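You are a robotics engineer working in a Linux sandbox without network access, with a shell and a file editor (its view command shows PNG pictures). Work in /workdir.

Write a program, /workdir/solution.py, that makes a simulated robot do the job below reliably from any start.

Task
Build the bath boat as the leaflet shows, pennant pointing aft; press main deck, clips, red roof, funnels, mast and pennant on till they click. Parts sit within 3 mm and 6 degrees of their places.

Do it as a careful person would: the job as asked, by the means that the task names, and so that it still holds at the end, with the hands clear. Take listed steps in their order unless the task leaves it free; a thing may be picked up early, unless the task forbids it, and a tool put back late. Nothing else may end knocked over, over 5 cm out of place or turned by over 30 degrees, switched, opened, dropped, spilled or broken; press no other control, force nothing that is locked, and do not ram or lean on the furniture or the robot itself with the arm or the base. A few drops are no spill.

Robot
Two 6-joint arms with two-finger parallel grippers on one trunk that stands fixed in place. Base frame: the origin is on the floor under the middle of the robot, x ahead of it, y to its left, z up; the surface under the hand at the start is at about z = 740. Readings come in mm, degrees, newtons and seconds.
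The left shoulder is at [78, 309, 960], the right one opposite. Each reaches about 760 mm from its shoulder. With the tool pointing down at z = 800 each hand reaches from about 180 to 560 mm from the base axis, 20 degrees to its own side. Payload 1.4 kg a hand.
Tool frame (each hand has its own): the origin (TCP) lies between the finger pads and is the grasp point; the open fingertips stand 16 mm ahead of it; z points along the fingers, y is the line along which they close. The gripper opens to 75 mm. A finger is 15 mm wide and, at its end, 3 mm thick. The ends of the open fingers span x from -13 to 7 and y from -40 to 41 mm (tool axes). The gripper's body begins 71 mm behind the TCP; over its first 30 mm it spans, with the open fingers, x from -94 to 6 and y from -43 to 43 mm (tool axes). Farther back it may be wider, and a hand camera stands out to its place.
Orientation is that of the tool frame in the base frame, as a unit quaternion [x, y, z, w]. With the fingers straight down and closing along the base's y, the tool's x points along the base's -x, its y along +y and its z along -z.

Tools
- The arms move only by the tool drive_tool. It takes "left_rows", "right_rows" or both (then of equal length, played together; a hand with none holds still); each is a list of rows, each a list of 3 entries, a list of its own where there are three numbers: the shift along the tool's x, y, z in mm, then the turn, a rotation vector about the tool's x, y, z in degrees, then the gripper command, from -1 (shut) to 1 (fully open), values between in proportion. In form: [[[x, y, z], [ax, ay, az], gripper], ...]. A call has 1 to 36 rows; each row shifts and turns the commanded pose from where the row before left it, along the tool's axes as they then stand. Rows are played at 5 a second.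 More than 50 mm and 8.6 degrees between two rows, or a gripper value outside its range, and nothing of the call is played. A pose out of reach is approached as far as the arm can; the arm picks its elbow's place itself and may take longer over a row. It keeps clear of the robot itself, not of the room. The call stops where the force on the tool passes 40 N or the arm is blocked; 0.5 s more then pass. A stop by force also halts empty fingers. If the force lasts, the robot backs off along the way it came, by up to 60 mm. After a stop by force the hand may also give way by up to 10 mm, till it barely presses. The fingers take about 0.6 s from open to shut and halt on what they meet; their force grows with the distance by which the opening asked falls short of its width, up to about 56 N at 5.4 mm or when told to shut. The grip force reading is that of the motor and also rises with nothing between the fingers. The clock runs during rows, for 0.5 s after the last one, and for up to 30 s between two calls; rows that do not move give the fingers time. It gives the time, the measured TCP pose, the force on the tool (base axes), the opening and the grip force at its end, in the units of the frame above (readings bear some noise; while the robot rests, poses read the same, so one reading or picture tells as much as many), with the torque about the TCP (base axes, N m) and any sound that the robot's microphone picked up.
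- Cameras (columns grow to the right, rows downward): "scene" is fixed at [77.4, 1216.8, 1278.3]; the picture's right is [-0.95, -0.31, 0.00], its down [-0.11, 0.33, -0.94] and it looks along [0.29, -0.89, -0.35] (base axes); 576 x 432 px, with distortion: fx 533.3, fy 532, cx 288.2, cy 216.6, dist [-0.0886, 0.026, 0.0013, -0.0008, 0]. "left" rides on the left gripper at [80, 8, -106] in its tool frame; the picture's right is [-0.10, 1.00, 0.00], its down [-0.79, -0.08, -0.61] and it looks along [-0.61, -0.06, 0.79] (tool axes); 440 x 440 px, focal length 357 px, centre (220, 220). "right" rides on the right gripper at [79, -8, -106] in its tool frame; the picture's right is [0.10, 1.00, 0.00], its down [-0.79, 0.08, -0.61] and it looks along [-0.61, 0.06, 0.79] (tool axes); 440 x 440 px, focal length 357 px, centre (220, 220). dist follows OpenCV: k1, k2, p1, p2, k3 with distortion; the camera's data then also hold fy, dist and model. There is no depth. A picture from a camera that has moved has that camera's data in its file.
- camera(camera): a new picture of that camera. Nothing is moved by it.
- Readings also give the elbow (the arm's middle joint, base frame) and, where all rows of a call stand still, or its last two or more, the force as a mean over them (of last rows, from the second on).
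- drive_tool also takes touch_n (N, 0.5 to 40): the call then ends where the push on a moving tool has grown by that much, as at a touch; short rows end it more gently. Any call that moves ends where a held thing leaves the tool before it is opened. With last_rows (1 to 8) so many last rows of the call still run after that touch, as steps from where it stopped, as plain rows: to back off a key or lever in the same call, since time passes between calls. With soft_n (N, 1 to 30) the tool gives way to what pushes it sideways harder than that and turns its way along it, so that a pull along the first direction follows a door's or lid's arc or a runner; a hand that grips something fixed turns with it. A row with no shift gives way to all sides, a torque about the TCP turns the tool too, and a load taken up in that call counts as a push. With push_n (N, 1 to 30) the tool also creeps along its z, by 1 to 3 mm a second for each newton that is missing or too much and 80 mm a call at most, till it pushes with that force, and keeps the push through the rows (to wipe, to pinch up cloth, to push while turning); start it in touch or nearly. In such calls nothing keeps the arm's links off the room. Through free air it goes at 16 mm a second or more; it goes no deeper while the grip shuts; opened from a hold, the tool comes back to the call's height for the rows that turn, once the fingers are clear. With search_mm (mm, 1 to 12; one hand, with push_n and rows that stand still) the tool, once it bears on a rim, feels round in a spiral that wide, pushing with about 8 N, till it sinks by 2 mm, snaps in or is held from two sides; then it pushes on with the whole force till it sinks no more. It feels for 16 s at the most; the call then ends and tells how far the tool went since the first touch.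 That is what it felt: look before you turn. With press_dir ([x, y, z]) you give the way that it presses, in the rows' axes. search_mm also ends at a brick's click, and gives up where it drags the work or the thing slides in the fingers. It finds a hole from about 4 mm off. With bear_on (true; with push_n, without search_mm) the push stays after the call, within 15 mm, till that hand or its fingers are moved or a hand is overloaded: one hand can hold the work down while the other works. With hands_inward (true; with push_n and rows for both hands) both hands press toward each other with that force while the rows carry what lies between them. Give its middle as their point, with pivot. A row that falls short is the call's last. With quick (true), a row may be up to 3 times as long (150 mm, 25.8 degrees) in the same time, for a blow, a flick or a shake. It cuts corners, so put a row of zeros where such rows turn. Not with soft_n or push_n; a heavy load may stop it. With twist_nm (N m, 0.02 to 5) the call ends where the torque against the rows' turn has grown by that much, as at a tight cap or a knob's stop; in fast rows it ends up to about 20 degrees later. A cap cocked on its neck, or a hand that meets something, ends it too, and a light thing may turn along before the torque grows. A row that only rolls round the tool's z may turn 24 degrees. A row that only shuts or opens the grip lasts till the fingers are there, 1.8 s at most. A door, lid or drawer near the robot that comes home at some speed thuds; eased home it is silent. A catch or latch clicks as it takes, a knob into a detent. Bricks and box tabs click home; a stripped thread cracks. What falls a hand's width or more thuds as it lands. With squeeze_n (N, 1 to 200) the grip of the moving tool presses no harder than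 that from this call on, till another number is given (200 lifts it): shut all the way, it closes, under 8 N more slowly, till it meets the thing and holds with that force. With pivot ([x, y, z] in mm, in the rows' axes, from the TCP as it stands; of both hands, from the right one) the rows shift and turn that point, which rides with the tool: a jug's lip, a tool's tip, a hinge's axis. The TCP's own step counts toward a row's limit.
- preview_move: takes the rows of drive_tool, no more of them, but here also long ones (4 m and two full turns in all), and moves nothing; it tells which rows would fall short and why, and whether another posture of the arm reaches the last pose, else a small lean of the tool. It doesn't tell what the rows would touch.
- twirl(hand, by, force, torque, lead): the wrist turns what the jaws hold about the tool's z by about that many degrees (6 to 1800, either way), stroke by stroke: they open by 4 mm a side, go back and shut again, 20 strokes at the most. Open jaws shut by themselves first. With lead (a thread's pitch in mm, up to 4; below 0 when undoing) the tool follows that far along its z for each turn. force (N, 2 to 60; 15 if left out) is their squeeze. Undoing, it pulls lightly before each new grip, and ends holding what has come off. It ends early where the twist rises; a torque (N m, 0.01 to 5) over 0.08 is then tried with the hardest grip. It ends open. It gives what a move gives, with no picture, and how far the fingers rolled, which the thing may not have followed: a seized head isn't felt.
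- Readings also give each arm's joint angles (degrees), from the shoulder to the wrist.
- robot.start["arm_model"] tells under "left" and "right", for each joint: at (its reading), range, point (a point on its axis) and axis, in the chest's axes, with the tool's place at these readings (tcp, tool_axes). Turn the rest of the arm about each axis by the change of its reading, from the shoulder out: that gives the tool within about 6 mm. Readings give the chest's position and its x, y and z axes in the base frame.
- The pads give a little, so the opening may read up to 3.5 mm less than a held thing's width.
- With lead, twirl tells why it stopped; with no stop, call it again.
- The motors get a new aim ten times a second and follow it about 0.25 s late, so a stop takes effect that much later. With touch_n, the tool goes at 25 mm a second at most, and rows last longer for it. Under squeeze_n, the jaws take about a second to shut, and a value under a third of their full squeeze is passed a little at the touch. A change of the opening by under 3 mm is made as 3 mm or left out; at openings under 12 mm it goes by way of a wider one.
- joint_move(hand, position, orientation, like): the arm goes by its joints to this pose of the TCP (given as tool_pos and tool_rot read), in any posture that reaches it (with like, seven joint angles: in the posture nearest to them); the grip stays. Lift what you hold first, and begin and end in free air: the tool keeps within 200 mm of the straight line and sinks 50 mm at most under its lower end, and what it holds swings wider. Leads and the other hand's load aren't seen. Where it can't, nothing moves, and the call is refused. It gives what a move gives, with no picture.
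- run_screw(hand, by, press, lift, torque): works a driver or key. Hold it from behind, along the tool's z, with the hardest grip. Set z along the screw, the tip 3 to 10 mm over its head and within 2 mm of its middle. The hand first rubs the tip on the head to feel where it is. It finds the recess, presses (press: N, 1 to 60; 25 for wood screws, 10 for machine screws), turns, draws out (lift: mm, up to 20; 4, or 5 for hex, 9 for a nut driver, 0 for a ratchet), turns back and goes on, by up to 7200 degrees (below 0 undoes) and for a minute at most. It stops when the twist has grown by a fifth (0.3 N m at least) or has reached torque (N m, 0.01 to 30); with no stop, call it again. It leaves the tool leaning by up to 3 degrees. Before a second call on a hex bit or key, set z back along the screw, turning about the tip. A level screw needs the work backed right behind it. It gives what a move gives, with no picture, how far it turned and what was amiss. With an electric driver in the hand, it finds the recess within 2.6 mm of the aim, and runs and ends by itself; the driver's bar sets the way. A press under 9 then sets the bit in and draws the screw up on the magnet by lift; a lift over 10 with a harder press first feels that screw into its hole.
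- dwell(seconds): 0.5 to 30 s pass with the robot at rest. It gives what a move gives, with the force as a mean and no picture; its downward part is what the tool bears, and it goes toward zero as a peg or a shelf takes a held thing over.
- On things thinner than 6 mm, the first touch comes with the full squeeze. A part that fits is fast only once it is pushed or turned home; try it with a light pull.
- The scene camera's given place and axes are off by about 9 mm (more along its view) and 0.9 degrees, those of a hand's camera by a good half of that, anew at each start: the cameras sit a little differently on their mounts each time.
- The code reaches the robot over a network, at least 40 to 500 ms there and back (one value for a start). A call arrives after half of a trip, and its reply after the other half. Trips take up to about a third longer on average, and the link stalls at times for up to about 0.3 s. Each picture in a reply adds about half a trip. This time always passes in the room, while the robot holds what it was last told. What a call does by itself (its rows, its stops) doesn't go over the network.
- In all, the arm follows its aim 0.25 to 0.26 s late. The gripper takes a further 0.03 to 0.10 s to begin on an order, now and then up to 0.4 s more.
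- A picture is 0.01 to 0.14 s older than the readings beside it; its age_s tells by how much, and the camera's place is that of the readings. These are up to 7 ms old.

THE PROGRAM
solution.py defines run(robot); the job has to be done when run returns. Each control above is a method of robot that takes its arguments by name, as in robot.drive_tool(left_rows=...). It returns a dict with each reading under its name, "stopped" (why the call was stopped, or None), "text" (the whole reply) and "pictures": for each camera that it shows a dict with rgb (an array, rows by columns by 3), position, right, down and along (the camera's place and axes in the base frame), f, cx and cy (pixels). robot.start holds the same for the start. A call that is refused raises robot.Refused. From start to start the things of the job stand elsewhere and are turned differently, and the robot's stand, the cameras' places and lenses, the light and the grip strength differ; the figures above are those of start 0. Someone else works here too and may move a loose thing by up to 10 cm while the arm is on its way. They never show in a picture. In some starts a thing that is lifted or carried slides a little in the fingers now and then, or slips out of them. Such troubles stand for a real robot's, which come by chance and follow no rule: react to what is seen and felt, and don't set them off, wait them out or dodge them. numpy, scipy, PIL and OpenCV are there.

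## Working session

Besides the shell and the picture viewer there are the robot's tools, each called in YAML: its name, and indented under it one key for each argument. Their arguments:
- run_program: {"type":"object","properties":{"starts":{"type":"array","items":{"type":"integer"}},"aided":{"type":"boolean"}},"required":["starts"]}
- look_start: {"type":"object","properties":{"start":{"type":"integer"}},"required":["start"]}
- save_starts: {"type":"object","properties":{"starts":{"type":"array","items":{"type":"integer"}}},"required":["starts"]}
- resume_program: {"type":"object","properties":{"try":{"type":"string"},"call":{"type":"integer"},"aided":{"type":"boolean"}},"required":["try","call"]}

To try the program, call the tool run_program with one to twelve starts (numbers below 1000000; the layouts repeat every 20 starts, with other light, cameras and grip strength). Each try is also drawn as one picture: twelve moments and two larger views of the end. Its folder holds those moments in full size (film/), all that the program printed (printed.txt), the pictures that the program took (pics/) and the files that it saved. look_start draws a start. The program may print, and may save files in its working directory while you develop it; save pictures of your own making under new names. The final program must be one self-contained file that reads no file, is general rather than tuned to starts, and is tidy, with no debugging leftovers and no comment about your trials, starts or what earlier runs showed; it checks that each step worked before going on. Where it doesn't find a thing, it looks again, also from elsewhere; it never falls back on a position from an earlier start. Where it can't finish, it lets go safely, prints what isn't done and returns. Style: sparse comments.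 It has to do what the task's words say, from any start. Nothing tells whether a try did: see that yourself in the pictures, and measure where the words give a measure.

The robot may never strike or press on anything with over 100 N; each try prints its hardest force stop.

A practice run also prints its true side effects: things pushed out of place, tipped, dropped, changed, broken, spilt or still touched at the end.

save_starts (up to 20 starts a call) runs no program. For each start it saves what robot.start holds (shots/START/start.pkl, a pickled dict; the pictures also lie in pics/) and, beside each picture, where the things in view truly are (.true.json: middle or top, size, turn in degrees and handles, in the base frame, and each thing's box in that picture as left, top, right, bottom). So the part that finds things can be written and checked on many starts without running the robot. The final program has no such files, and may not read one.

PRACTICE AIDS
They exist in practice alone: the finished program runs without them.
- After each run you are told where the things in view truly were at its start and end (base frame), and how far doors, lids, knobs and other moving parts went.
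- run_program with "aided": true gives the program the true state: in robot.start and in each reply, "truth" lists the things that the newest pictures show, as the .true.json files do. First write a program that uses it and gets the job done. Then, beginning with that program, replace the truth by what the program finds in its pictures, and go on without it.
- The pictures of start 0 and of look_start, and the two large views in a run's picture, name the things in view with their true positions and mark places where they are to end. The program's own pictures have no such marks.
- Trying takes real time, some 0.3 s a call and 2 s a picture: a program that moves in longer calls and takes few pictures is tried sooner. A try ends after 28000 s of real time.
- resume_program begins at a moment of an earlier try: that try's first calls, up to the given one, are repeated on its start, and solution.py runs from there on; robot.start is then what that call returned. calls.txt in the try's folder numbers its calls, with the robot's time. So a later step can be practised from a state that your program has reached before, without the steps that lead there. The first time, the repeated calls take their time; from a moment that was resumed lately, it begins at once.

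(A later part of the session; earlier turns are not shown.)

View /tmp/m.png

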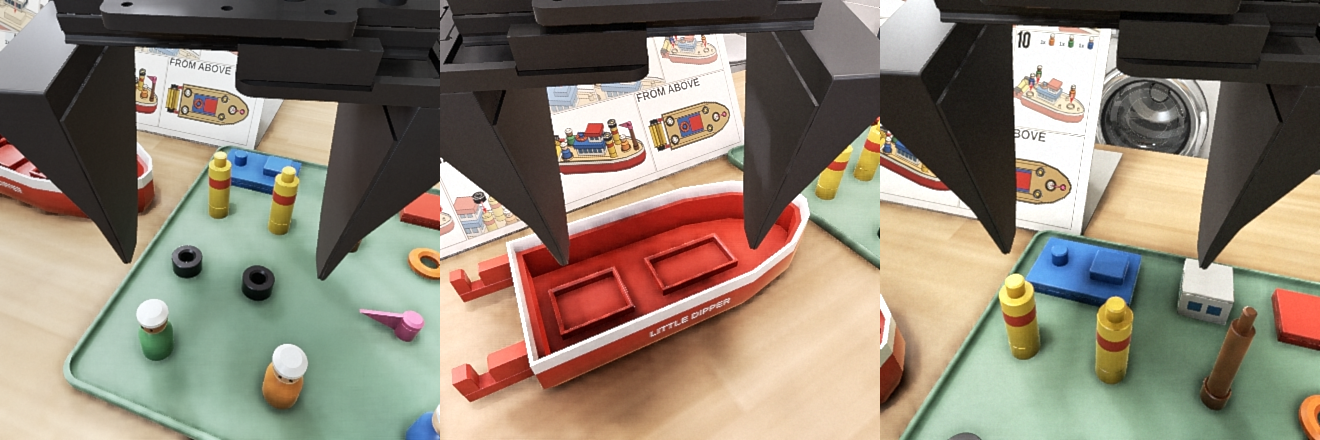

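```bash
cd /workdir; wc -l src/*.py; cat src/world.py
```

```text
# Notes (dev only)
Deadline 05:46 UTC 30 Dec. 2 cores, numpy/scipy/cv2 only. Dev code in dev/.
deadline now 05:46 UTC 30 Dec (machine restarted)
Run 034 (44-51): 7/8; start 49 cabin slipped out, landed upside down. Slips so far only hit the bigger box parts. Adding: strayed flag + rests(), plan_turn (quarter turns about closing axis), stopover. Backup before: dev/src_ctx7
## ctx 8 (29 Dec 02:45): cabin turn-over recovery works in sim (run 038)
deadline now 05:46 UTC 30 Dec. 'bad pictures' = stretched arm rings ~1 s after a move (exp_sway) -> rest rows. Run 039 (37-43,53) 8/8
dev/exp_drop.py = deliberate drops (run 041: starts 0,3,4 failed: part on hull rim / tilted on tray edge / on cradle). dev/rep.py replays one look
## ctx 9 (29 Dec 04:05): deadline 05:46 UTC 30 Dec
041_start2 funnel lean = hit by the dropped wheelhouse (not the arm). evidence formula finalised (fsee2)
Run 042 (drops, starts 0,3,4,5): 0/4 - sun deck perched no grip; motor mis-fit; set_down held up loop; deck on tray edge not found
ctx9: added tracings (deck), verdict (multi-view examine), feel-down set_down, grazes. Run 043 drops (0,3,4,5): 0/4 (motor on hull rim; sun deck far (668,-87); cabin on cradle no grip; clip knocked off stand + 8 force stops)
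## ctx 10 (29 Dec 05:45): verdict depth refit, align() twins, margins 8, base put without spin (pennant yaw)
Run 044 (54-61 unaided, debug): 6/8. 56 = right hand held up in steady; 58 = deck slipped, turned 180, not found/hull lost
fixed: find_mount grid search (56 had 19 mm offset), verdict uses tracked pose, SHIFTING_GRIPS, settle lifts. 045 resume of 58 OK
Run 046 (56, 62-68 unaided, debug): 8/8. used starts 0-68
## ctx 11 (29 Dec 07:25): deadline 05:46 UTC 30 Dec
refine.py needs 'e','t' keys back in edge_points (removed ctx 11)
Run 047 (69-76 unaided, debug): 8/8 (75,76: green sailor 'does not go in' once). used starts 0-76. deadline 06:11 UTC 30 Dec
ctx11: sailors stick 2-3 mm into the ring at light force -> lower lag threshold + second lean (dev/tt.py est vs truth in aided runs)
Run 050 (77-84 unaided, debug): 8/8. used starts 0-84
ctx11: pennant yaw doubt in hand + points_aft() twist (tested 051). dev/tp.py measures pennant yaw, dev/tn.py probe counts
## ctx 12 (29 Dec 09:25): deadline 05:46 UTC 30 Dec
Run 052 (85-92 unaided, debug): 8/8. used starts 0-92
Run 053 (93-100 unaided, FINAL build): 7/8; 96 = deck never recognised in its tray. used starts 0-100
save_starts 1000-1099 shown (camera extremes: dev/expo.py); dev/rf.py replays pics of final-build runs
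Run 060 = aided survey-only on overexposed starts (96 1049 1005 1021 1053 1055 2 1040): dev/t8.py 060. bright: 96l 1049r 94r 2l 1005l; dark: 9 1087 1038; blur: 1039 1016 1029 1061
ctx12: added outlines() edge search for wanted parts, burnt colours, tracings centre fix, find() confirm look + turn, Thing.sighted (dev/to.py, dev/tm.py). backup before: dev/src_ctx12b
   104 src/geo.py
   594 src/job.py
    58 src/kin.py
   182 src/parts.py
   232 src/plan.py
   292 src/vis.py
   611 src/world.py
  2073 total
from kin import *

# Doubts of an arm's readings: joint offsets, shift of its base, sag, place of the fingers, play of the joints.
ARM_DOUBT = np.r_[0.6, 1.0, 1.0, 2.5, 1.5, 2.0, 8.0, 3.0, 3.0, 0.7, 0.7, 1.2, 1.5, [1.0] * 3, [0.4] * 3, [0.13] * 6]
LOOSE, FALLEN, PERCHED = (30, 30, 0.5, 0.4, 0.4, 30), (30, 30, 3, 4, 4, 30), (30, 30, 15, 12, 12, 30)
SLIP, JOLT, ASKEW = (3, 0.3, 3, 1.5, 8, 1.5), (4, 4, 1, 1, 1, 2), (4, 4, 3, 5, 5, 6)
GOOD_FIT, FIRST_FIT, SURE_FIT = 0.38, 0.5, 0.72


def spread(T, sigma, frame=None):
    """Covariance, in the frame T, of moves along the base's axes or along those of another frame."""
    B = adjoint(inv(T) @ (pose(p=T[:3, 3]) if frame is None else frame))
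    return B * np.square(sigma) @ B.T


class Frame:
    pose = np.eye(4)

    def lever(self, size):
        return np.zeros((6, size))


TABLE_TOP = Frame()


class Thing:
    def __init__(self, kind, key, first):
        self.kind, self.key, self.slot = kind, key, slice(first, first + 6)
        self.shape = SHAPES[kind]
        self.parent, self.local = None, at(500, 0, TRAY)
        self.sighted = self.placed = self.handled = self.fallen = False
        self.trust = 0.0
        self.laid_up = np.zeros(3)  # where its top pointed when it was laid down
        self.least_share = 0.3 if self.shape.radius > 100 else 0.6

    @property
    def pose(self):
        return (self.parent or TABLE_TOP).pose @ self.local

    @property
    def centre(self):
        return apply(self.pose, self.shape.centre)

    def lever(self, size):
        """How the pose, in its own frame, follows the estimated quantities."""
        M = adjoint(inv(self.local)) @ self.parent.lever(size)
        M[:, self.slot] += np.eye(6)
        return M

    def adjust(self, step):
        self.local = self.local @ twist(step[self.slot])

    def rests_on(self, other):
        return self is other or isinstance(self.parent, Thing) and self.parent.rests_on(other)

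    def meets(self, shape, T):
        between = inv(self.pose) @ T
        return any((np.abs(apply(place, a.skin[::5]) - b.centre) < np.ptp(b.V, axis=0) / 2).all(1).mean() > 0.04
                   for a, b, place in ((shape, self.shape, between), (self.shape, shape, inv(between))))


class Hand:
    """Where a hand truly is: its reading, put right by the estimated errors of its arm."""

    def __init__(self, side, first):
        self.side, self.slot = side, slice(first, first + len(ARM_DOUBT))
        self.errors = np.zeros(len(ARM_DOUBT))
        self.read = self.pose = self.mount = self.given_mount = np.eye(4)
        self.opening = 75.0
        self.warmth = np.zeros(1)

    def loads(self, T):
        axes, points, _ = posture(self.side, T)
        return axes, points, (np.cross(apply(T, [-40, 0, -110]) - points, -UP) * axes).sum(1)[1:5] / 300

    def truly(self, T):
        axes, points, load = self.loads(T)
        e = self.errors
        T = bent(T, axes, points, e[:6] + e[19:] + np.r_[0, load * e[9:13], 0])
        return pose(p=e[6:9]) @ T @ twist(e[13:19])

    def reading_for(self, T):
        read = T
        for _ in range(4):
            read = read @ twist(untwist(inv(self.truly(read)) @ T))
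        return read

    def lever(self, size):
        axes, points, load = self.loads(self.read)
        R = self.read[:3, :3]
        J = np.c_[np.radians(np.cross(axes, self.read[:3, 3] - points)) @ R, axes @ R].T
        M = np.zeros((6, size))
        M[:, self.slot] = np.hstack([J, np.r_[R.T, np.zeros((3, 3))], J[:, 1:5] * load, np.eye(6), J])
        return M

    def adjust(self, step):
        self.errors = self.errors + step[self.slot]
        self.pose = self.truly(self.read)


class World:
    """Kalman filter over the errors of both arms and the poses of all parts."""

    def __init__(self):
        n = len(ARM_DOUBT)
        self.hands = {'left': Hand('left', 0), 'right': Hand('right', n)}
        kinds = ['hull'] + [step.kind for step in STEPS]
        self.things = [Thing(kind, f'{kind} {i}', 2 * n + 6 * i) for i, kind in enumerate(kinds)]
        self.hull, self.stands = self.things[0], np.zeros((0, 3))
        self.size = 2 * n + 6 * len(kinds)
        self.cov = np.diag(np.r_[ARM_DOUBT, ARM_DOUBT, np.zeros(6 * len(kinds))] ** 2)

    def known(self):
        return [thing for thing in self.things if thing.parent]

    def boat(self):
        return [thing for thing in self.known() if thing.rests_on(self.hull)]

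    def obstacles(self, without):
        things = [t for t in self.known() if t not in without and not isinstance(t.parent, Hand)]
        return np.vstack([self.stands] + [apply(t.pose, t.shape.skin) for t in things])

    def bears(self, thing, T):
        """Whether at that pose there would be something for a thing to rest on."""
        points = apply(T, thing.shape.skin[::3])
        low, gap = points[:, 2].min(), cKDTree(self.obstacles([thing])).query(points, distance_upper_bound=10)[0].min()
        return low > TABLE - 8 and (low < TRAY + 10 or gap < 10)

    def note(self, hand, read):
        """Take a new reading; the farther the arm went, the less is known of its play."""
        moved = norm(untwist(inv(hand.read) @ read) * [1, 1, 1, 4, 4, 4])
        if moved > 0.4:
            keep, play = np.exp(-moved / 12), np.arange(hand.slot.stop - 6, hand.slot.stop)
            hand.errors[-6:] *= keep
            self.cov[play] *= keep
            self.cov[:, play] *= keep
            drift = (0.015 * ARM_DOUBT[:-6]) ** 2 * min(moved, 300) / 100
            self.cov[hand.slot, hand.slot] += np.diag(np.r_[drift, (1 - keep ** 2) * ARM_DOUBT[-6:] ** 2])
        hand.read, hand.pose = read, hand.truly(read)

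    def doubt(self, thing, sigma, frame=None):
        self.cov[thing.slot, thing.slot] += spread(thing.pose, sigma, frame)

    def put(self, thing, parent, T, sigma, frame=None):
        thing.parent, thing.local = parent, inv(parent.pose) @ T
        self.cov[thing.slot], self.cov[:, thing.slot] = 0, 0
        self.doubt(thing, sigma, frame)

    def align(self, thing, goal):
        """Of the frames in which a part looks the same, take the one that is turned least from a goal."""
        twins = [at(yaw=yaw) @ pose(rot('y', roll)) for yaw in range(0, 360, SYMMETRY.get(thing.kind, 90))
                 for roll in range(0, 360, 60 if thing.kind == 'wheel' else 360)]
        turn = max(twins, key=lambda turn: np.trace(inv(goal) @ thing.pose @ turn))
        B, thing.local = adjoint(inv(turn)), thing.local @ turn
        self.cov[thing.slot] = B @ self.cov[thing.slot]
        self.cov[:, thing.slot] = self.cov[:, thing.slot] @ B.T

    def relative(self, thing, other):
        """Pose of a thing as seen from a hand or another thing, its lever and its covariance."""
        T = inv(other.pose) @ thing.pose
        M = thing.lever(self.size) - adjoint(inv(T)) @ other.lever(self.size)
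        return T, M, M @ self.cov @ M.T + 1e-6 * np.eye(6)

    def fuse(self, thing, hand, seen, H):
        for _ in range(2):
            T, M, S = self.relative(thing, hand)
            step = self.cov @ M.T @ np.linalg.solve(S, untwist(inv(T) @ seen))
            for item in self.known() + list(self.hands.values()):
                item.adjust(step)
        gain = M @ self.cov
        self.cov = self.cov - gain.T @ np.linalg.solve(np.eye(6) + H @ S, H) @ gain
        self.cov = (self.cov + self.cov.T) / 2


Landing = namedtuple('Landing', 'evidence odds pose fit')


class Fit:
    def __init__(self, T, H=None, score=0.0, points=0, strain=0.0, extent=1.0):
        self.T, self.H, self.score, self.points, self.strain = T, H, score, points, strain
        self.good = score > GOOD_FIT and strain < 40
        self.merit = score * np.exp(-0.005 * strain) * np.sqrt(extent)


class View:
    """One picture of a hand's camera, and the fitting of parts to it."""

    def __init__(self, world, hand, rgb):
        if len(hand.warmth) < 20000:
            hand.warmth = np.r_[hand.warmth, warmth_of(rgb)]
        self.world, self.hand, self.picture = world, hand, Picture(rgb, np.median(hand.warmth))
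        self.gripper = gripper_shape(hand.opening), inv(hand.mount)
        self.seen, self.missed = {}, set()

    def __contains__(self, thing):
        return thing in self.seen

    def from_base(self):
        return inv(self.hand.pose @ self.hand.mount)

    def scene(self, without=()):
< truncated lines 262-441 >
... x, y = uv[inside].astype(int).T
            options.append((like[colour[inside], y, x].sum(), T))
        guesses = []
        for score, T in sorted(options, key=lambda option: -option[0])[:60]:
            if score > 0 and len(guesses) < 3 and all(norm((T - other)[:3, 3]) > 20 for other in guesses):
                guesses.append(T)
        fits = [(T, self.fit(group, C @ T, spread(T, (6, 6, 1.5, 0.7, 0.7, 4)), scene)) for T in guesses]
        return max(fits, key=lambda option: option[1].score, default=(None, Fit(None)))

    def adopt(self, thing, guess, fit, doubt, riders=()):
        """Take a thing to rest where a fit puts it, at the height and tilt of the guess, if the picture bears it out."""
        world, T = self.world, inv(self.from_base()) @ fit.T
        before = thing.parent, thing.local, world.cov.copy()
        centre = apply(guess, thing.shape.centre)
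        spot = self.on_plane(project(apply(fit.T, thing.shape.centre)), centre[2])
        world.put(thing, TABLE_TOP, at(*spot, yaw_of(T @ inv(guess))) @ at(*-centre) @ guess, doubt)
        if thing.kind == 'wheel':
            world.doubt(thing, (0, 0, 0, 0, 10, 0), thing.pose)
        if self.follow(thing, riders=self.showing(riders), near=True).good:
            thing.trust, thing.sighted = fit.score, True
            return True
        thing.parent, thing.local, world.cov = before
        return False

    def on_plane(self, uv, z):
        C = self.hand.pose @ self.hand.mount
        ray = rays(np.asarray(uv, float)) @ C[:3, :3].T
        return C[:3, 3] + ray * (z - C[2, 3]) / np.minimum(ray[..., 2:], -0.05)

    def guesses(self, thing, rests, free):
        """Poses on the table at which the thing would fill a patch of its colour, best first."""
        shape, C = thing.shape, self.from_base()
        like = cv2.resize(self.picture.like[shape.colours[0]], None, fx=0.5, fy=0.5, interpolation=cv2.INTER_AREA) * free
        _, _, stats, middles = cv2.connectedComponentsWithStats((like > 0.5).astype(np.uint8))
        like, free = (np.pad(a, 110).astype(np.float32) for a in (like, free))
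        found = []
        for patch, (area, middle) in enumerate(zip(stats[1:, 4], middles[1:] * 2 + 0.5)):
            for rest, turns in rests if area > 12 else ():
                centre = apply(rest, shape.centre)
                spot = self.on_plane(middle, centre[2])
                across = shape.radius * FOCAL / 2 / apply(C, spot)[2]
                for yaw in turns if reachable(spot, shape) and across > 6 and 0.08 < area / across ** 2 < 8 else ():
                    T = at(*spot, yaw) @ at(*-centre) @ rest
                    mask = silhouette(shape, C @ T, shape.colours[0], 2)
                    x, y, w, h = cv2.boundingRect(mask)
                    inside = np.pad(mask[y:y + h, x:x + w], 3)
                    around = cv2.dilate(inside, np.ones((7, 7), np.uint8)) - inside
                    m = int(min(0.5 * across + 2, 100))
                    window = np.s_[y + 107 - m:y + 113 + h + m, x + 107 - m:x + 113 + w + m]
                    hit, shown, spill = (cv2.matchTemplate(a[window], b.astype(np.float32), cv2.TM_CCORR)
                                         for a, b in ((like, inside), (free, inside), (like, around)))
                    score = hit / (np.maximum(shown, 0.5 * inside.sum()) + spill + 0.3 * np.maximum(area - hit, 1))
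                    dy, dx = np.unravel_index(score.argmax(), score.shape)
                    moved = self.on_plane(middle + 2 * np.array([dx - m, dy - m]), centre[2])
                    found.append((score.max(), patch, pose(p=moved - spot) @ T))
        best = []
        for score, patch, T in sorted(found, key=lambda f: -f[0]):
            rivals = [other for origin, other in best if origin == patch]
            if score > 0.4 and len(rivals) < 4 and all(np.abs(untwist(inv(T) @ other)).max() > 25 for other in rivals):
                best.append((patch, T))
        return [T for _, T in best[:20]]

    def outlines(self, thing, rests, free):
        """Poses at which a part's edges lie over edges seen, tried all over the picture; no patch of colour is needed."""
        shape, C, found = thing.shape, self.from_base(), []
        tile = np.stack(np.meshgrid(*[np.arange(-54, 55, 3)] * 2), -1).reshape(-1, 2)
        for (rest, turns), middle in product(rests, product(range(55, SIDE, 110), (55, 165, 275))):
            centre, pixels = apply(rest, shape.centre), tile + middle
            spot, spots = self.on_plane(middle, centre[2]), self.on_plane(pixels, centre[2])
            shows = free[pixels[:, 1] // 2, pixels[:, 0] // 2] * [reachable(other, shape) for other in spots]
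            for yaw in turns if shows.any() else ():
                T = at(*spot, yaw) @ at(*-centre) @ rest
                s = visible_edges(thing.key, {thing.key: (shape, C @ T)}, C[:3, 2])
                s = pick(s, slice(None, None, len(s['P']) // 80 + 1))
                if len(s['P']) > 20:
                    score = shows * self.picture.agreement(s, project(apply(C, apply(T, s['P'])[:, None] + spots - spot)))
                    found.append((score.max(), pose(p=spots[score.argmax()] - spot) @ T))
        return [T for _, T in sorted(found, key=lambda f: -f[0])[:8]]

    def tracings(self, thing, rests, free):
        """Poses at which a flat part's upper edges lie over edges seen; its colour may be that of the table."""
        shape, C, half = thing.shape, self.from_base(), int(0.6 * thing.shape.radius)
        eye, middle = inv(C)[:3, 3], self.on_plane((MIDDLE, 130), TRAY)
        cells = middle + 2 * np.stack(np.meshgrid(*[np.arange(-100 - half, 101 + half)] * 2, 0), -1)[:, :, 0]
        field = self.picture.grain(project(apply(C, cells)), free)
        upper = shape.crease & (np.maximum(shape.n1[:, 2], shape.n2[:, 2]) > 0.9)
        found = []
        for (rest, _), yaw in product(rests, range(0, 360, 5)):
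            centre = apply(rest, shape.centre)
            T = at(*self.on_plane((MIDDLE, 130), centre[2]), yaw) @ at(*-centre) @ rest
            sight = apply(T, shape.V) - eye
            flat = (eye + sight * (TRAY - eye[2]) / sight[:, 2:] - middle)[:, :2] / 2 + half
            score = cv2.matchTemplate(field, strokes(flat[shape.a[upper]], flat[shape.b[upper]], 2 * half + 1), cv2.TM_CCORR)
            y, x = np.unravel_index(score.argmax(), score.shape)
            shift = (cells[y + half, x + half] - middle) * (centre[2] - eye[2]) / (TRAY - eye[2])
            found.append((score.max(), pose(p=shift) @ T))
        return [T for _, T in sorted(found, key=lambda f: -f[0])[:4]]

    def sightings(self, thing, scene, free, thorough):
        """Guesses at a standing thing that the picture bears out, each with its fit and its doubt."""
        by_edges = self.tracings if thing.shape.radius > 100 else self.outlines
        for find, least in [(self.guesses, FIRST_FIT)] + [(by_edges, FIRST_FIT + 0.08)] * thorough:
            for guess in find(thing, ways_to_lie(thing)[0], free):
                fit = self.fit([thing], self.from_base() @ guess, spread(guess, (5, 5, 3, 1.5, 1.5, 7)), scene)
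                if fit.score > least and self.convinces(thing, fit, scene):
                    yield guess, fit, LOOSE

    def convinces(self, thing, fit, scene):
        return (fit.score > FIRST_FIT and fit.points >= 40 and not self.grazes(fit)
                and self.share(thing, fit.T, scene) > thing.least_share)

    def weigh(self, thing, guess, S, scene):
        """The fit from a guess, and how much speaks for it."""
        fit = self.fit([thing], self.from_base() @ guess, S, scene)
        shows = fit.points >= 30 and self.share(thing, fit.T, scene) > 0.3
        return fit, fit.merit * self.likeness(thing, fit.T, scene) if shows else 0.0

    def landings(self, thing, scene):
        """How a fallen part may lie, on any side or askew on something; the likeliest way first."""
        C, shape, found = self.from_base(), thing.shape, []
        free = 1 - np.max([silhouette(*item, None if key == 'gripper' else shape.colours[0], 2)
                           for key, item in scene.items()], 0)
        find = self.tracings if thing.kind == 'deck' else self.guesses
        for rests, perched in product(ways_to_lie(thing), (False, True)):
            for guess in find(thing, askew(shape, rests) if perched else rests, free):
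                sight = pose(C[:3, :3].T if perched else None, apply(guess, shape.centre))
                S = spread(guess, (3, 3, 20, 12, 12, 12) if perched else (5, 5, 3, 4, 4, 7), sight)
                fit, evidence = self.weigh(thing, guess, S, scene)
                T = inv(C) @ fit.T
                odds = (0.85 if perched else 1) * (0.92 if tilt_of(T) > 45 else 1)
                if evidence and self.world.bears(thing, T):
                    found.append(Landing(odds * evidence, odds, T, fit))
        return sorted(found, key=lambda landing: -landing.evidence)

    def fallen_sightings(self, thing, scene):
        return [(way.pose, way.fit, PERCHED) for way in self.landings(thing, scene)
                if way.evidence > 0.26 and self.convinces(thing, way.fit, scene)][:1]

    def search(self, wanted=()):
        """Look for lost and doubtful things anywhere in the picture; where two claim one spot, the better fit wins."""
        world = self.world
        things = [t for t in world.things if t.trust < SURE_FIT and t.parent in (None, TABLE_TOP)
                  and not (t is world.hull and (t.trust or world.boat()[1:]))]
        scene = self.scene(things)
        free = 1 - np.max([silhouette(*item, shrink=2) for item in scene.values()], 0)
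        claims = []
        for kind, thing in {t.kind: t for t in sorted(things, key=lambda t: (t.fallen, t in wanted))}.items():
            thorough = thing in wanted and not thing.trust
            sightings = self.fallen_sightings(thing, scene) if thing.fallen else self.sightings(thing, scene, free, thorough)
            claims += [(kind, *sighting) for sighting in sightings]
        for kind, guess, fit, doubt in sorted(claims, key=lambda claim: -claim[2].score):
            T = inv(self.from_base()) @ fit.T
            clash = [thing for thing in world.known() if thing.trust and thing.meets(SHAPES[kind], T)
                     and (doubt is LOOSE or thing.kind == kind)]
            thing = min((t for t in things if t.kind == kind),
                        key=lambda t: (t not in clash, t.trust, norm((t.pose - T)[:3, 3]) if t.parent else 150))
            weaker = all(t in things and t.trust < fit.score - 0.08 for t in clash + [thing])
            cradle = doubt is LOOSE and (norm(world.stands - apply(T, thing.shape.centre)) < 10).any()
            if weaker and not cradle and reachable(T[:3, 3], thing.shape) and self.adopt(thing, guess, fit, doubt):
                for other in set(clash) - {thing}:
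                    other.parent, other.trust = None, 0.0
                    self.seen.pop(other, None)


def verdict(views, thing, spot):
    """The pose of a fallen part near a spot that suits all views best, and how well it does."""
    scenes, best = [view.scene([thing]) for view in views], (0.0, None)
    for k, view in enumerate(views):
        near = [way for way in view.landings(thing, scenes[k])
                if norm(apply(way.pose, thing.shape.centre) - spot) < 30 + thing.shape.radius][:5]
        if thing in view:
            near.append(Landing(0, 0.8, inv(view.from_base()) @ view.seen[thing].T, view.seen[thing]))
        for way in near:
            # The view before settles how far off the part is.
            sight = pose(view.from_base()[:3, :3].T, apply(way.pose, thing.shape.centre))
            fit = views[k - 1].weigh(thing, way.pose, spread(way.pose, (2, 2, 15, 4, 4, 4), sight), scenes[k - 1])[0]
            for T in way.pose, inv(views[k - 1].from_base()) @ fit.T:
                S = spread(T, (2.5, 2.5, 2.5, 2, 2, 3))
                odds = way.odds * (1.25 if T[:3, 2] @ thing.laid_up > 0.7 else 1)
                evidence = odds * np.mean([v.weigh(thing, T, S, scene)[1] for v, scene in zip(views, scenes)])
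                best = max(best, (evidence, T), key=lambda option: option[0])
    return best


def reachable(spot, shape):
    return spot[0] > 150 and abs(spot[1]) < 620 and np.hypot(spot[0] - 60, abs(spot[1]) - 300) < 630 + shape.radius / 2


def ways_to_lie(thing):
    """For each side that may be down, the foot first: poses, each with the turns about the vertical to try it at."""
    kind, shape, period = thing.kind, thing.shape, SYMMETRY.get(thing.kind, 1)
    turns = -90 + wrap(np.arange(0, period, 10), period)
    floor = (TABLE + TRAY) / 2
    T = at(z=floor - shape.V[:, 2].min() if thing.fallen else STAND_HEIGHT.get(kind, TRAY))
    ways = [[(T @ pose(rot('y', roll)), turns) for roll in ((-20, 0, 20) if kind == 'wheel' else (0,))]]
    if thing.fallen and kind in TURNING_GRIPS:
        sides = [rot('z', a)[:, 0] for a in range(0, period, 90)] + [UP] * (kind in SYMMETRY)
        sides = [shape.falls_on(side) for side in sides]
        for down in np.unique(np.round(np.array(sides) * [1, kind in SYMMETRY, 1], 2), axis=0):
            R = Rotation.align_vectors([-UP], [down])[0].as_matrix()
            ways += [[(shape.laid(R, floor * UP), np.arange(0, 360, 10))]] * bool(down[2] > -0.9)
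    return ways


def askew(shape, rests):
    leans = [np.eye(3)] + [rot(axis, sign * min(22, 1400 / shape.radius)) for axis, sign in product('xy', (1, -1))]
    return [(shape.laid(lean @ rests[0][0][:3, :3], height * UP), np.arange(0, 360, 15))
            for lean, height in product(leans, TRAY + np.array([5, 35, 65]))]


def find_mount(mount, shots):
    """The camera's place on the hand, from the outline of the fingers at several openings, and how well it fits."""
    def outlines(T, step):
        for picture, opening in shots:
            s = visible_edges('gripper', {'gripper': (gripper_shape(opening), T)}, np.zeros(3), step)
            yield picture, pick(s, s['outline'] & (s['sharp'][:, 2] > -40))

    given, shifts = inv(mount), np.array(list(product(range(-16, 17), range(-16, 17), range(-32, 33, 4))))
    agreement = sum(picture.agreement(s, project(apply(given, s['P'])[:, None] + shifts))
                    for picture, s in outlines(given, 12))
    T = pose(p=shifts[agreement.argmax()]) @ given
    stiffness = adjoint(given).T @ np.diag(np.array([6, 6, 10, 0.6, 0.6, 0.6]) ** -2.0) @ adjoint(given)
    for reach in (12, 8, 6, 4, 3, 2, 2):
        H, g, scores = stiffness, stiffness @ untwist(inv(T) @ given), []
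        for picture, s in outlines(T, 3):
            offset, strength = picture.match(s, project(apply(T, s['P'])), reach)
            terms = edge_terms(s, T, offset, edge_weight(offset, strength, reach))
            H, g = H + terms[0], g + terms[1]
            scores.append(np.mean(strength * np.exp(-0.5 * (offset / 1.1) ** 2)))
        T = T @ twist(np.linalg.solve(H, g))
    return inv(T), min(scores)
```

```bash
cd /workdir; sed -n 185,385p src/world.py
```

```text
class View:
    """One picture of a hand's camera, and the fitting of parts to it."""

    def __init__(self, world, hand, rgb):
        if len(hand.warmth) < 20000:
            hand.warmth = np.r_[hand.warmth, warmth_of(rgb)]
        self.world, self.hand, self.picture = world, hand, Picture(rgb, np.median(hand.warmth))
        self.gripper = gripper_shape(hand.opening), inv(hand.mount)
        self.seen, self.missed = {}, set()

    def __contains__(self, thing):
        return thing in self.seen

    def from_base(self):
        return inv(self.hand.pose @ self.hand.mount)

    def scene(self, without=()):
        C = self.from_base()
        return {'gripper': self.gripper, **{t.key: (t.shape, C @ t.pose) for t in self.world.known() if t not in without}}

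    def grazes(self, fit):
        return self.from_base()[:3, 2] @ unit(fit.T[:3, 3]) > -0.26

    def edges(self, group, T, scene):
        """The visible edge points of things that move as one, in the frame of the first, which is at T."""
        places = [inv(group[0].pose) @ thing.pose for thing in group] if group[1:] else [np.eye(4)]
        scene = {**scene, **{thing.key: (thing.shape, T @ place) for thing, place in zip(group, places)}}
        step = np.clip(group[0].shape.radius * FOCAL / max(T[2, 3], 50) / 25, 2.0, 5.0)
        tables = [visible_edges(thing.key, scene, self.from_base()[:3, 2], step) for thing in group]
        for s, place in zip(tables, places):
            s['P'] = apply(place, s['P'])
        return {key: np.concatenate([s[key] for s in tables]) for key in tables[0]}

    def starts(self, s, T, S):
        """Poses to fit from: the best places on a grid over the directions in which the prior is widest."""
        s = pick(s, slice(None, None, len(s['P']) // 130 + 1))
        uv = project(apply(T, s['P']))
        axes = np.linalg.cholesky(S).T
        moves = np.array([project(apply(T @ twist(0.01 * v), s['P'])) - uv for v in axes]) / 0.01
        across = (moves * s['n']).sum(2)
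        ways = np.linalg.svd(across)[0].T
        spreads = np.percentile(np.abs(ways @ across), 92, axis=1)
        grids = [np.arange(-n, n + 1) * step / max(spread, 0.1)
                 for spread, step, most in zip(spreads, (2.5, 2.5, 5), (16, 16, 2))
                 for n in [int(min(2.5 * spread / step, most))]]
        steps = np.stack(np.meshgrid(*grids), -1).reshape(-1, 3)
        steps = steps[norm(steps) < 3]
        score = self.picture.agreement(s, uv[:, None] + np.einsum('gk,knd->ngd', steps @ ways[:3], moves, optimize=True))
        score *= np.exp(-0.025 * norm(steps) ** 2)
        found, least = [], 0.8 * score.max()
        while len(found) < 3 and score.max() > least:
            best = steps[score.argmax()]
            found.append(T @ twist(best @ ways[:3] @ axes))
            score[norm((steps - best) * spreads[:3]) < 6] = 0
        return found, max(min(spreads[0], 2.5), spreads[3])

    def refine(self, group, T, prior, S, scene, reaches, expected):
        stiffness, s, laid = np.linalg.inv(S), None, T
        for reach in reaches:
            if s is None or np.abs(project(apply(T, s['P'])) - project(apply(laid, s['P']))).max() > 3:
                s, laid = self.edges(group, T, scene), T
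                if len(s['P']) < 12:
                    return Fit(T)
            offset, strength = self.picture.match(s, project(apply(T, s['P'])), reach)
            H, g = edge_terms(s, T, offset, edge_weight(offset, strength, reach), group[0].kind not in SYMMETRY)
            T = T @ twist(np.linalg.solve(H + stiffness, g + stiffness @ untwist(inv(T) @ prior)))
        weight = np.where(s['inner'] == s['outer'], 0.5, 1.0)
        score = np.average(strength * np.exp(-0.5 * (offset / 1.1) ** 2), weights=weight)
        error = untwist(inv(prior) @ T)
        return Fit(T, H, score, len(offset), error @ stiffness @ error, min(len(offset) / expected, 1))

    def fit(self, group, prior, S, scene, near=False):
        """The pose near a prior one (camera frame, covariance S) at which the edges match best."""
        s = self.edges(group, prior, scene)
        if len(s['P']) < 12:
            return Fit(prior)
        starts, slack = ([], 2) if near else self.starts(s, prior, S)
        reaches = [r for r in (9, 6, 4) if r < 2.5 * slack] + [3, 2, 2]
        fits = [self.refine(group, T, prior, S, scene, reaches, len(s['P'])) for T in starts or [prior]]
        best = max(fits, key=lambda fit: fit.merit)
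        if 0.3 < best.score < SURE_FIT:
            fits.append(self.refine(group, best.T, prior, S, scene, (12, 9, 9, 6, 4, 3, 2, 2), len(s['P'])))
        return max(fits, key=lambda fit: fit.merit)

    def follow(self, thing, jolts=(), riders=(), near=False):
        """Fit a thing where it is expected; with jolts (covariances), also try whether it has been shifted."""
        T, _, S = self.world.relative(thing, self.hand)
        group, prior, scene = [thing, *riders], inv(self.hand.mount) @ T, self.scene()
        fit, shifted = self.fit(group, prior, S, scene, near), 0
        for jolt, doubtful in zip(jolts if fit.points else (), (0.8, 0.5)):
            other = self.fit(group, prior, S + jolt, scene) if fit.merit < doubtful else fit
            if other.good and other.merit > 1.1 * fit.merit and other.points > 25:
                fit, shifted = other, jolt
        if fit.good or thing.parent is self.hand and fit.score > 0.25 and fit.strain < 12:
            loose = thing.parent is TABLE_TOP and thing is not self.world.hull
            blur = 0.4 if riders else 12 * max(SURE_FIT - fit.score, 0) * loose
            H = np.linalg.solve(np.eye(6) + fit.H * np.repeat([blur, blur / 2], 3) ** 2, fit.H)
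            self.world.cov[thing.slot, thing.slot] += shifted
            self.world.fuse(thing, self.hand, self.hand.mount @ fit.T, H)
            self.seen[thing] = fit
            self.missed.discard(thing)
        elif thing not in self.seen and fit.points > 25:
            if riders and fit.points > 150 or self.share(thing, prior, scene) > thing.least_share:
                self.missed.add(thing)
        return fit

    def share(self, thing, T, scene):
        """The part of a thing that lies in the picture and is not hidden."""
        X = apply(T, thing.shape.skin[::len(thing.shape.skin) // 60])
        uv = project(X)
        depth = cast(uv, {key: item for key, item in scene.items() if key != thing.key})[0]
        return (in_frame(uv) & (depth > X[:, 2] - 2)).mean()

    def likeness(self, thing, T, scene):
        """How well the picture inside a thing's outline suits it: the right colours, and no edges but its own."""
        uv = np.argwhere(silhouette(thing.shape, T, shrink=2))[:, ::-1] * 2 + 0.5
        _, _, colour, owner = cast(uv, {**scene, thing.key: (thing.shape, T)})
        use = owner == thing.key
        x, y = uv[use].astype(int).T
        known = cKDTree(project(apply(T, self.edges([thing], T, scene)['sharp']))).query(uv[use])[0] < 3.5
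        stray = np.clip(np.sqrt(self.picture.tensor[y, x, ::2].sum(1)) / 0.06 - 1, 0, 1) * ~known
        return np.sqrt(self.picture.maybe[colour[use], y, x].mean()) * np.exp(-2.5 * stray.mean())

    def showing(self, things):
        """Those of the things that lie in the picture, the largest first."""
        def size(thing):
            T = self.from_base() @ thing.pose
            uv = np.clip(project(apply(T, thing.shape.V)), 0, SIDE)
            return np.ptp(uv, axis=0).prod() * (apply(T, thing.shape.centre)[2] > 20 - 0.5 * thing.shape.radius)

        return sorted((thing for thing in things if size(thing) > 400), key=size, reverse=True)

    def follow_boat(self, suspects):
        world, hull = self.world, self.world.hull
        riders = [t for t in world.boat() if t.placed and t not in suspects and t.kind != 'wheel']
        world.doubt(hull, (0.3, 0.3, 0, 0, 0, 0.2))
        T, _, S = world.relative(hull, self.hand)
        jolt, prior = spread(hull.pose, JOLT), inv(self.hand.mount) @ T
        here = self.fit([hull, *riders], prior, S, self.scene())
        if here.merit < 0.65:
            here = max(here, self.fit([hull, *riders], prior, S + jolt, self.scene()), key=lambda fit: fit.merit)
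        if here.merit < 0.65 and (here.points > 100 or not hull.trust):
            guess, there = self.relocate([hull, *riders])
            if there.score > max(FIRST_FIT, 1.2 * here.score) and there.points > max(100, here.points / 2):
                if self.adopt(hull, guess, there, LOOSE, riders):
                    return
        self.follow(hull, [jolt], self.showing(riders))

    def follow_all(self, suspects=()):
        """Fit all known things: first the load, then the boat as a whole, then the rest."""
        world, hull, grip = self.world, self.world.hull, self.hand.pose @ at(*FINGERTIP)
        for thing in world.things:
            if thing.parent is self.hand:
                world.doubt(thing, np.multiply(SLIP, 0.08), grip)
                if thing.kind == 'pennant':  # its round collar can roll between the fingers
                    world.doubt(thing, (0, 0, 0, 0, 0, 3), thing.pose)
                self.follow(thing, [spread(thing.pose, np.multiply(SLIP, k), grip) for k in (1, 2.5)])
        if hull.parent and (self.showing([hull]) or not hull.trust):
            self.follow_boat(suspects)
        for thing in self.showing(world.known()):
            if thing.parent is TABLE_TOP and thing is not hull:
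                world.doubt(thing, (0.15, 0.15, 0, 0, 0, 12 / thing.shape.radius))
            elif not (thing.rests_on(hull) and hull in self.seen and world.boat()[1:]):
                continue
            if thing.kind == 'wheel':
                world.doubt(thing, (0, 0, 0, 0, 6, 0), thing.pose)
            suspect = thing in suspects and thing is not hull
            self.follow(thing, [spread(thing.pose, np.multiply(ASKEW, k)) for k in (1, 2) if suspect])

    def rate(self):
        """Trust a thing as far as it fits; one that is missed twice is forgotten."""
        for thing in self.world.known():
            if thing in self and not self.grazes(self.seen[thing]):
                score = self.seen[thing].score
                thing.trust = max((thing.trust + score) / 2, thing.trust - 0.04) if thing.trust else score
            elif thing in self.missed and thing.parent is TABLE_TOP:
                if not thing.trust and thing is not self.world.hull:
                    thing.parent = None
                thing.trust = 0.0

    def relocate(self, group):
        """Look for the boat, with all that is on it, round its last place: a guess, and the fit from it."""
        C, hull, scene = self.from_base(), group[0], self.scene()
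        points = np.vstack([apply(thing.pose, thing.shape.skin[::9]) for thing in group])
        X = apply(C, points)
        depth, _, colour, _ = cast(project(X), {thing.key: scene[thing.key] for thing in group})
        use = (np.abs(depth - X[:, 2]) < 2) & (colour != COLOURS.index('tan'))
        local, colour = apply(inv(hull.pose), points[use]), colour[use]
        hidden = [item for key, item in scene.items() if key not in [thing.key for thing in group]]
        like = self.picture.like - self.picture.like.mean((1, 2), keepdims=True) - 0.3
        like *= 1 - np.max([silhouette(*item) for item in hidden], 0)
        options = []
        for dx, dy, turn in product(range(-120, 121, 8), range(-120, 121, 8), (-8, 0, 8)):
            T = pose(p=(dx, dy, 0)) @ hull.pose @ at(yaw=turn)
            uv = project(apply(C @ T, local))
            inside = in_frame(uv)
            x, y = uv[inside].astype(int).T
            options.append((like[colour[inside], y, x].sum(), T))
        guesses = []
        for score, T in sorted(options, key=lambda option: -option[0])[:60]:
            if score > 0 and len(guesses) < 3 and all(norm((T - other)[:3, 3]) > 20 for other in guesses):
```

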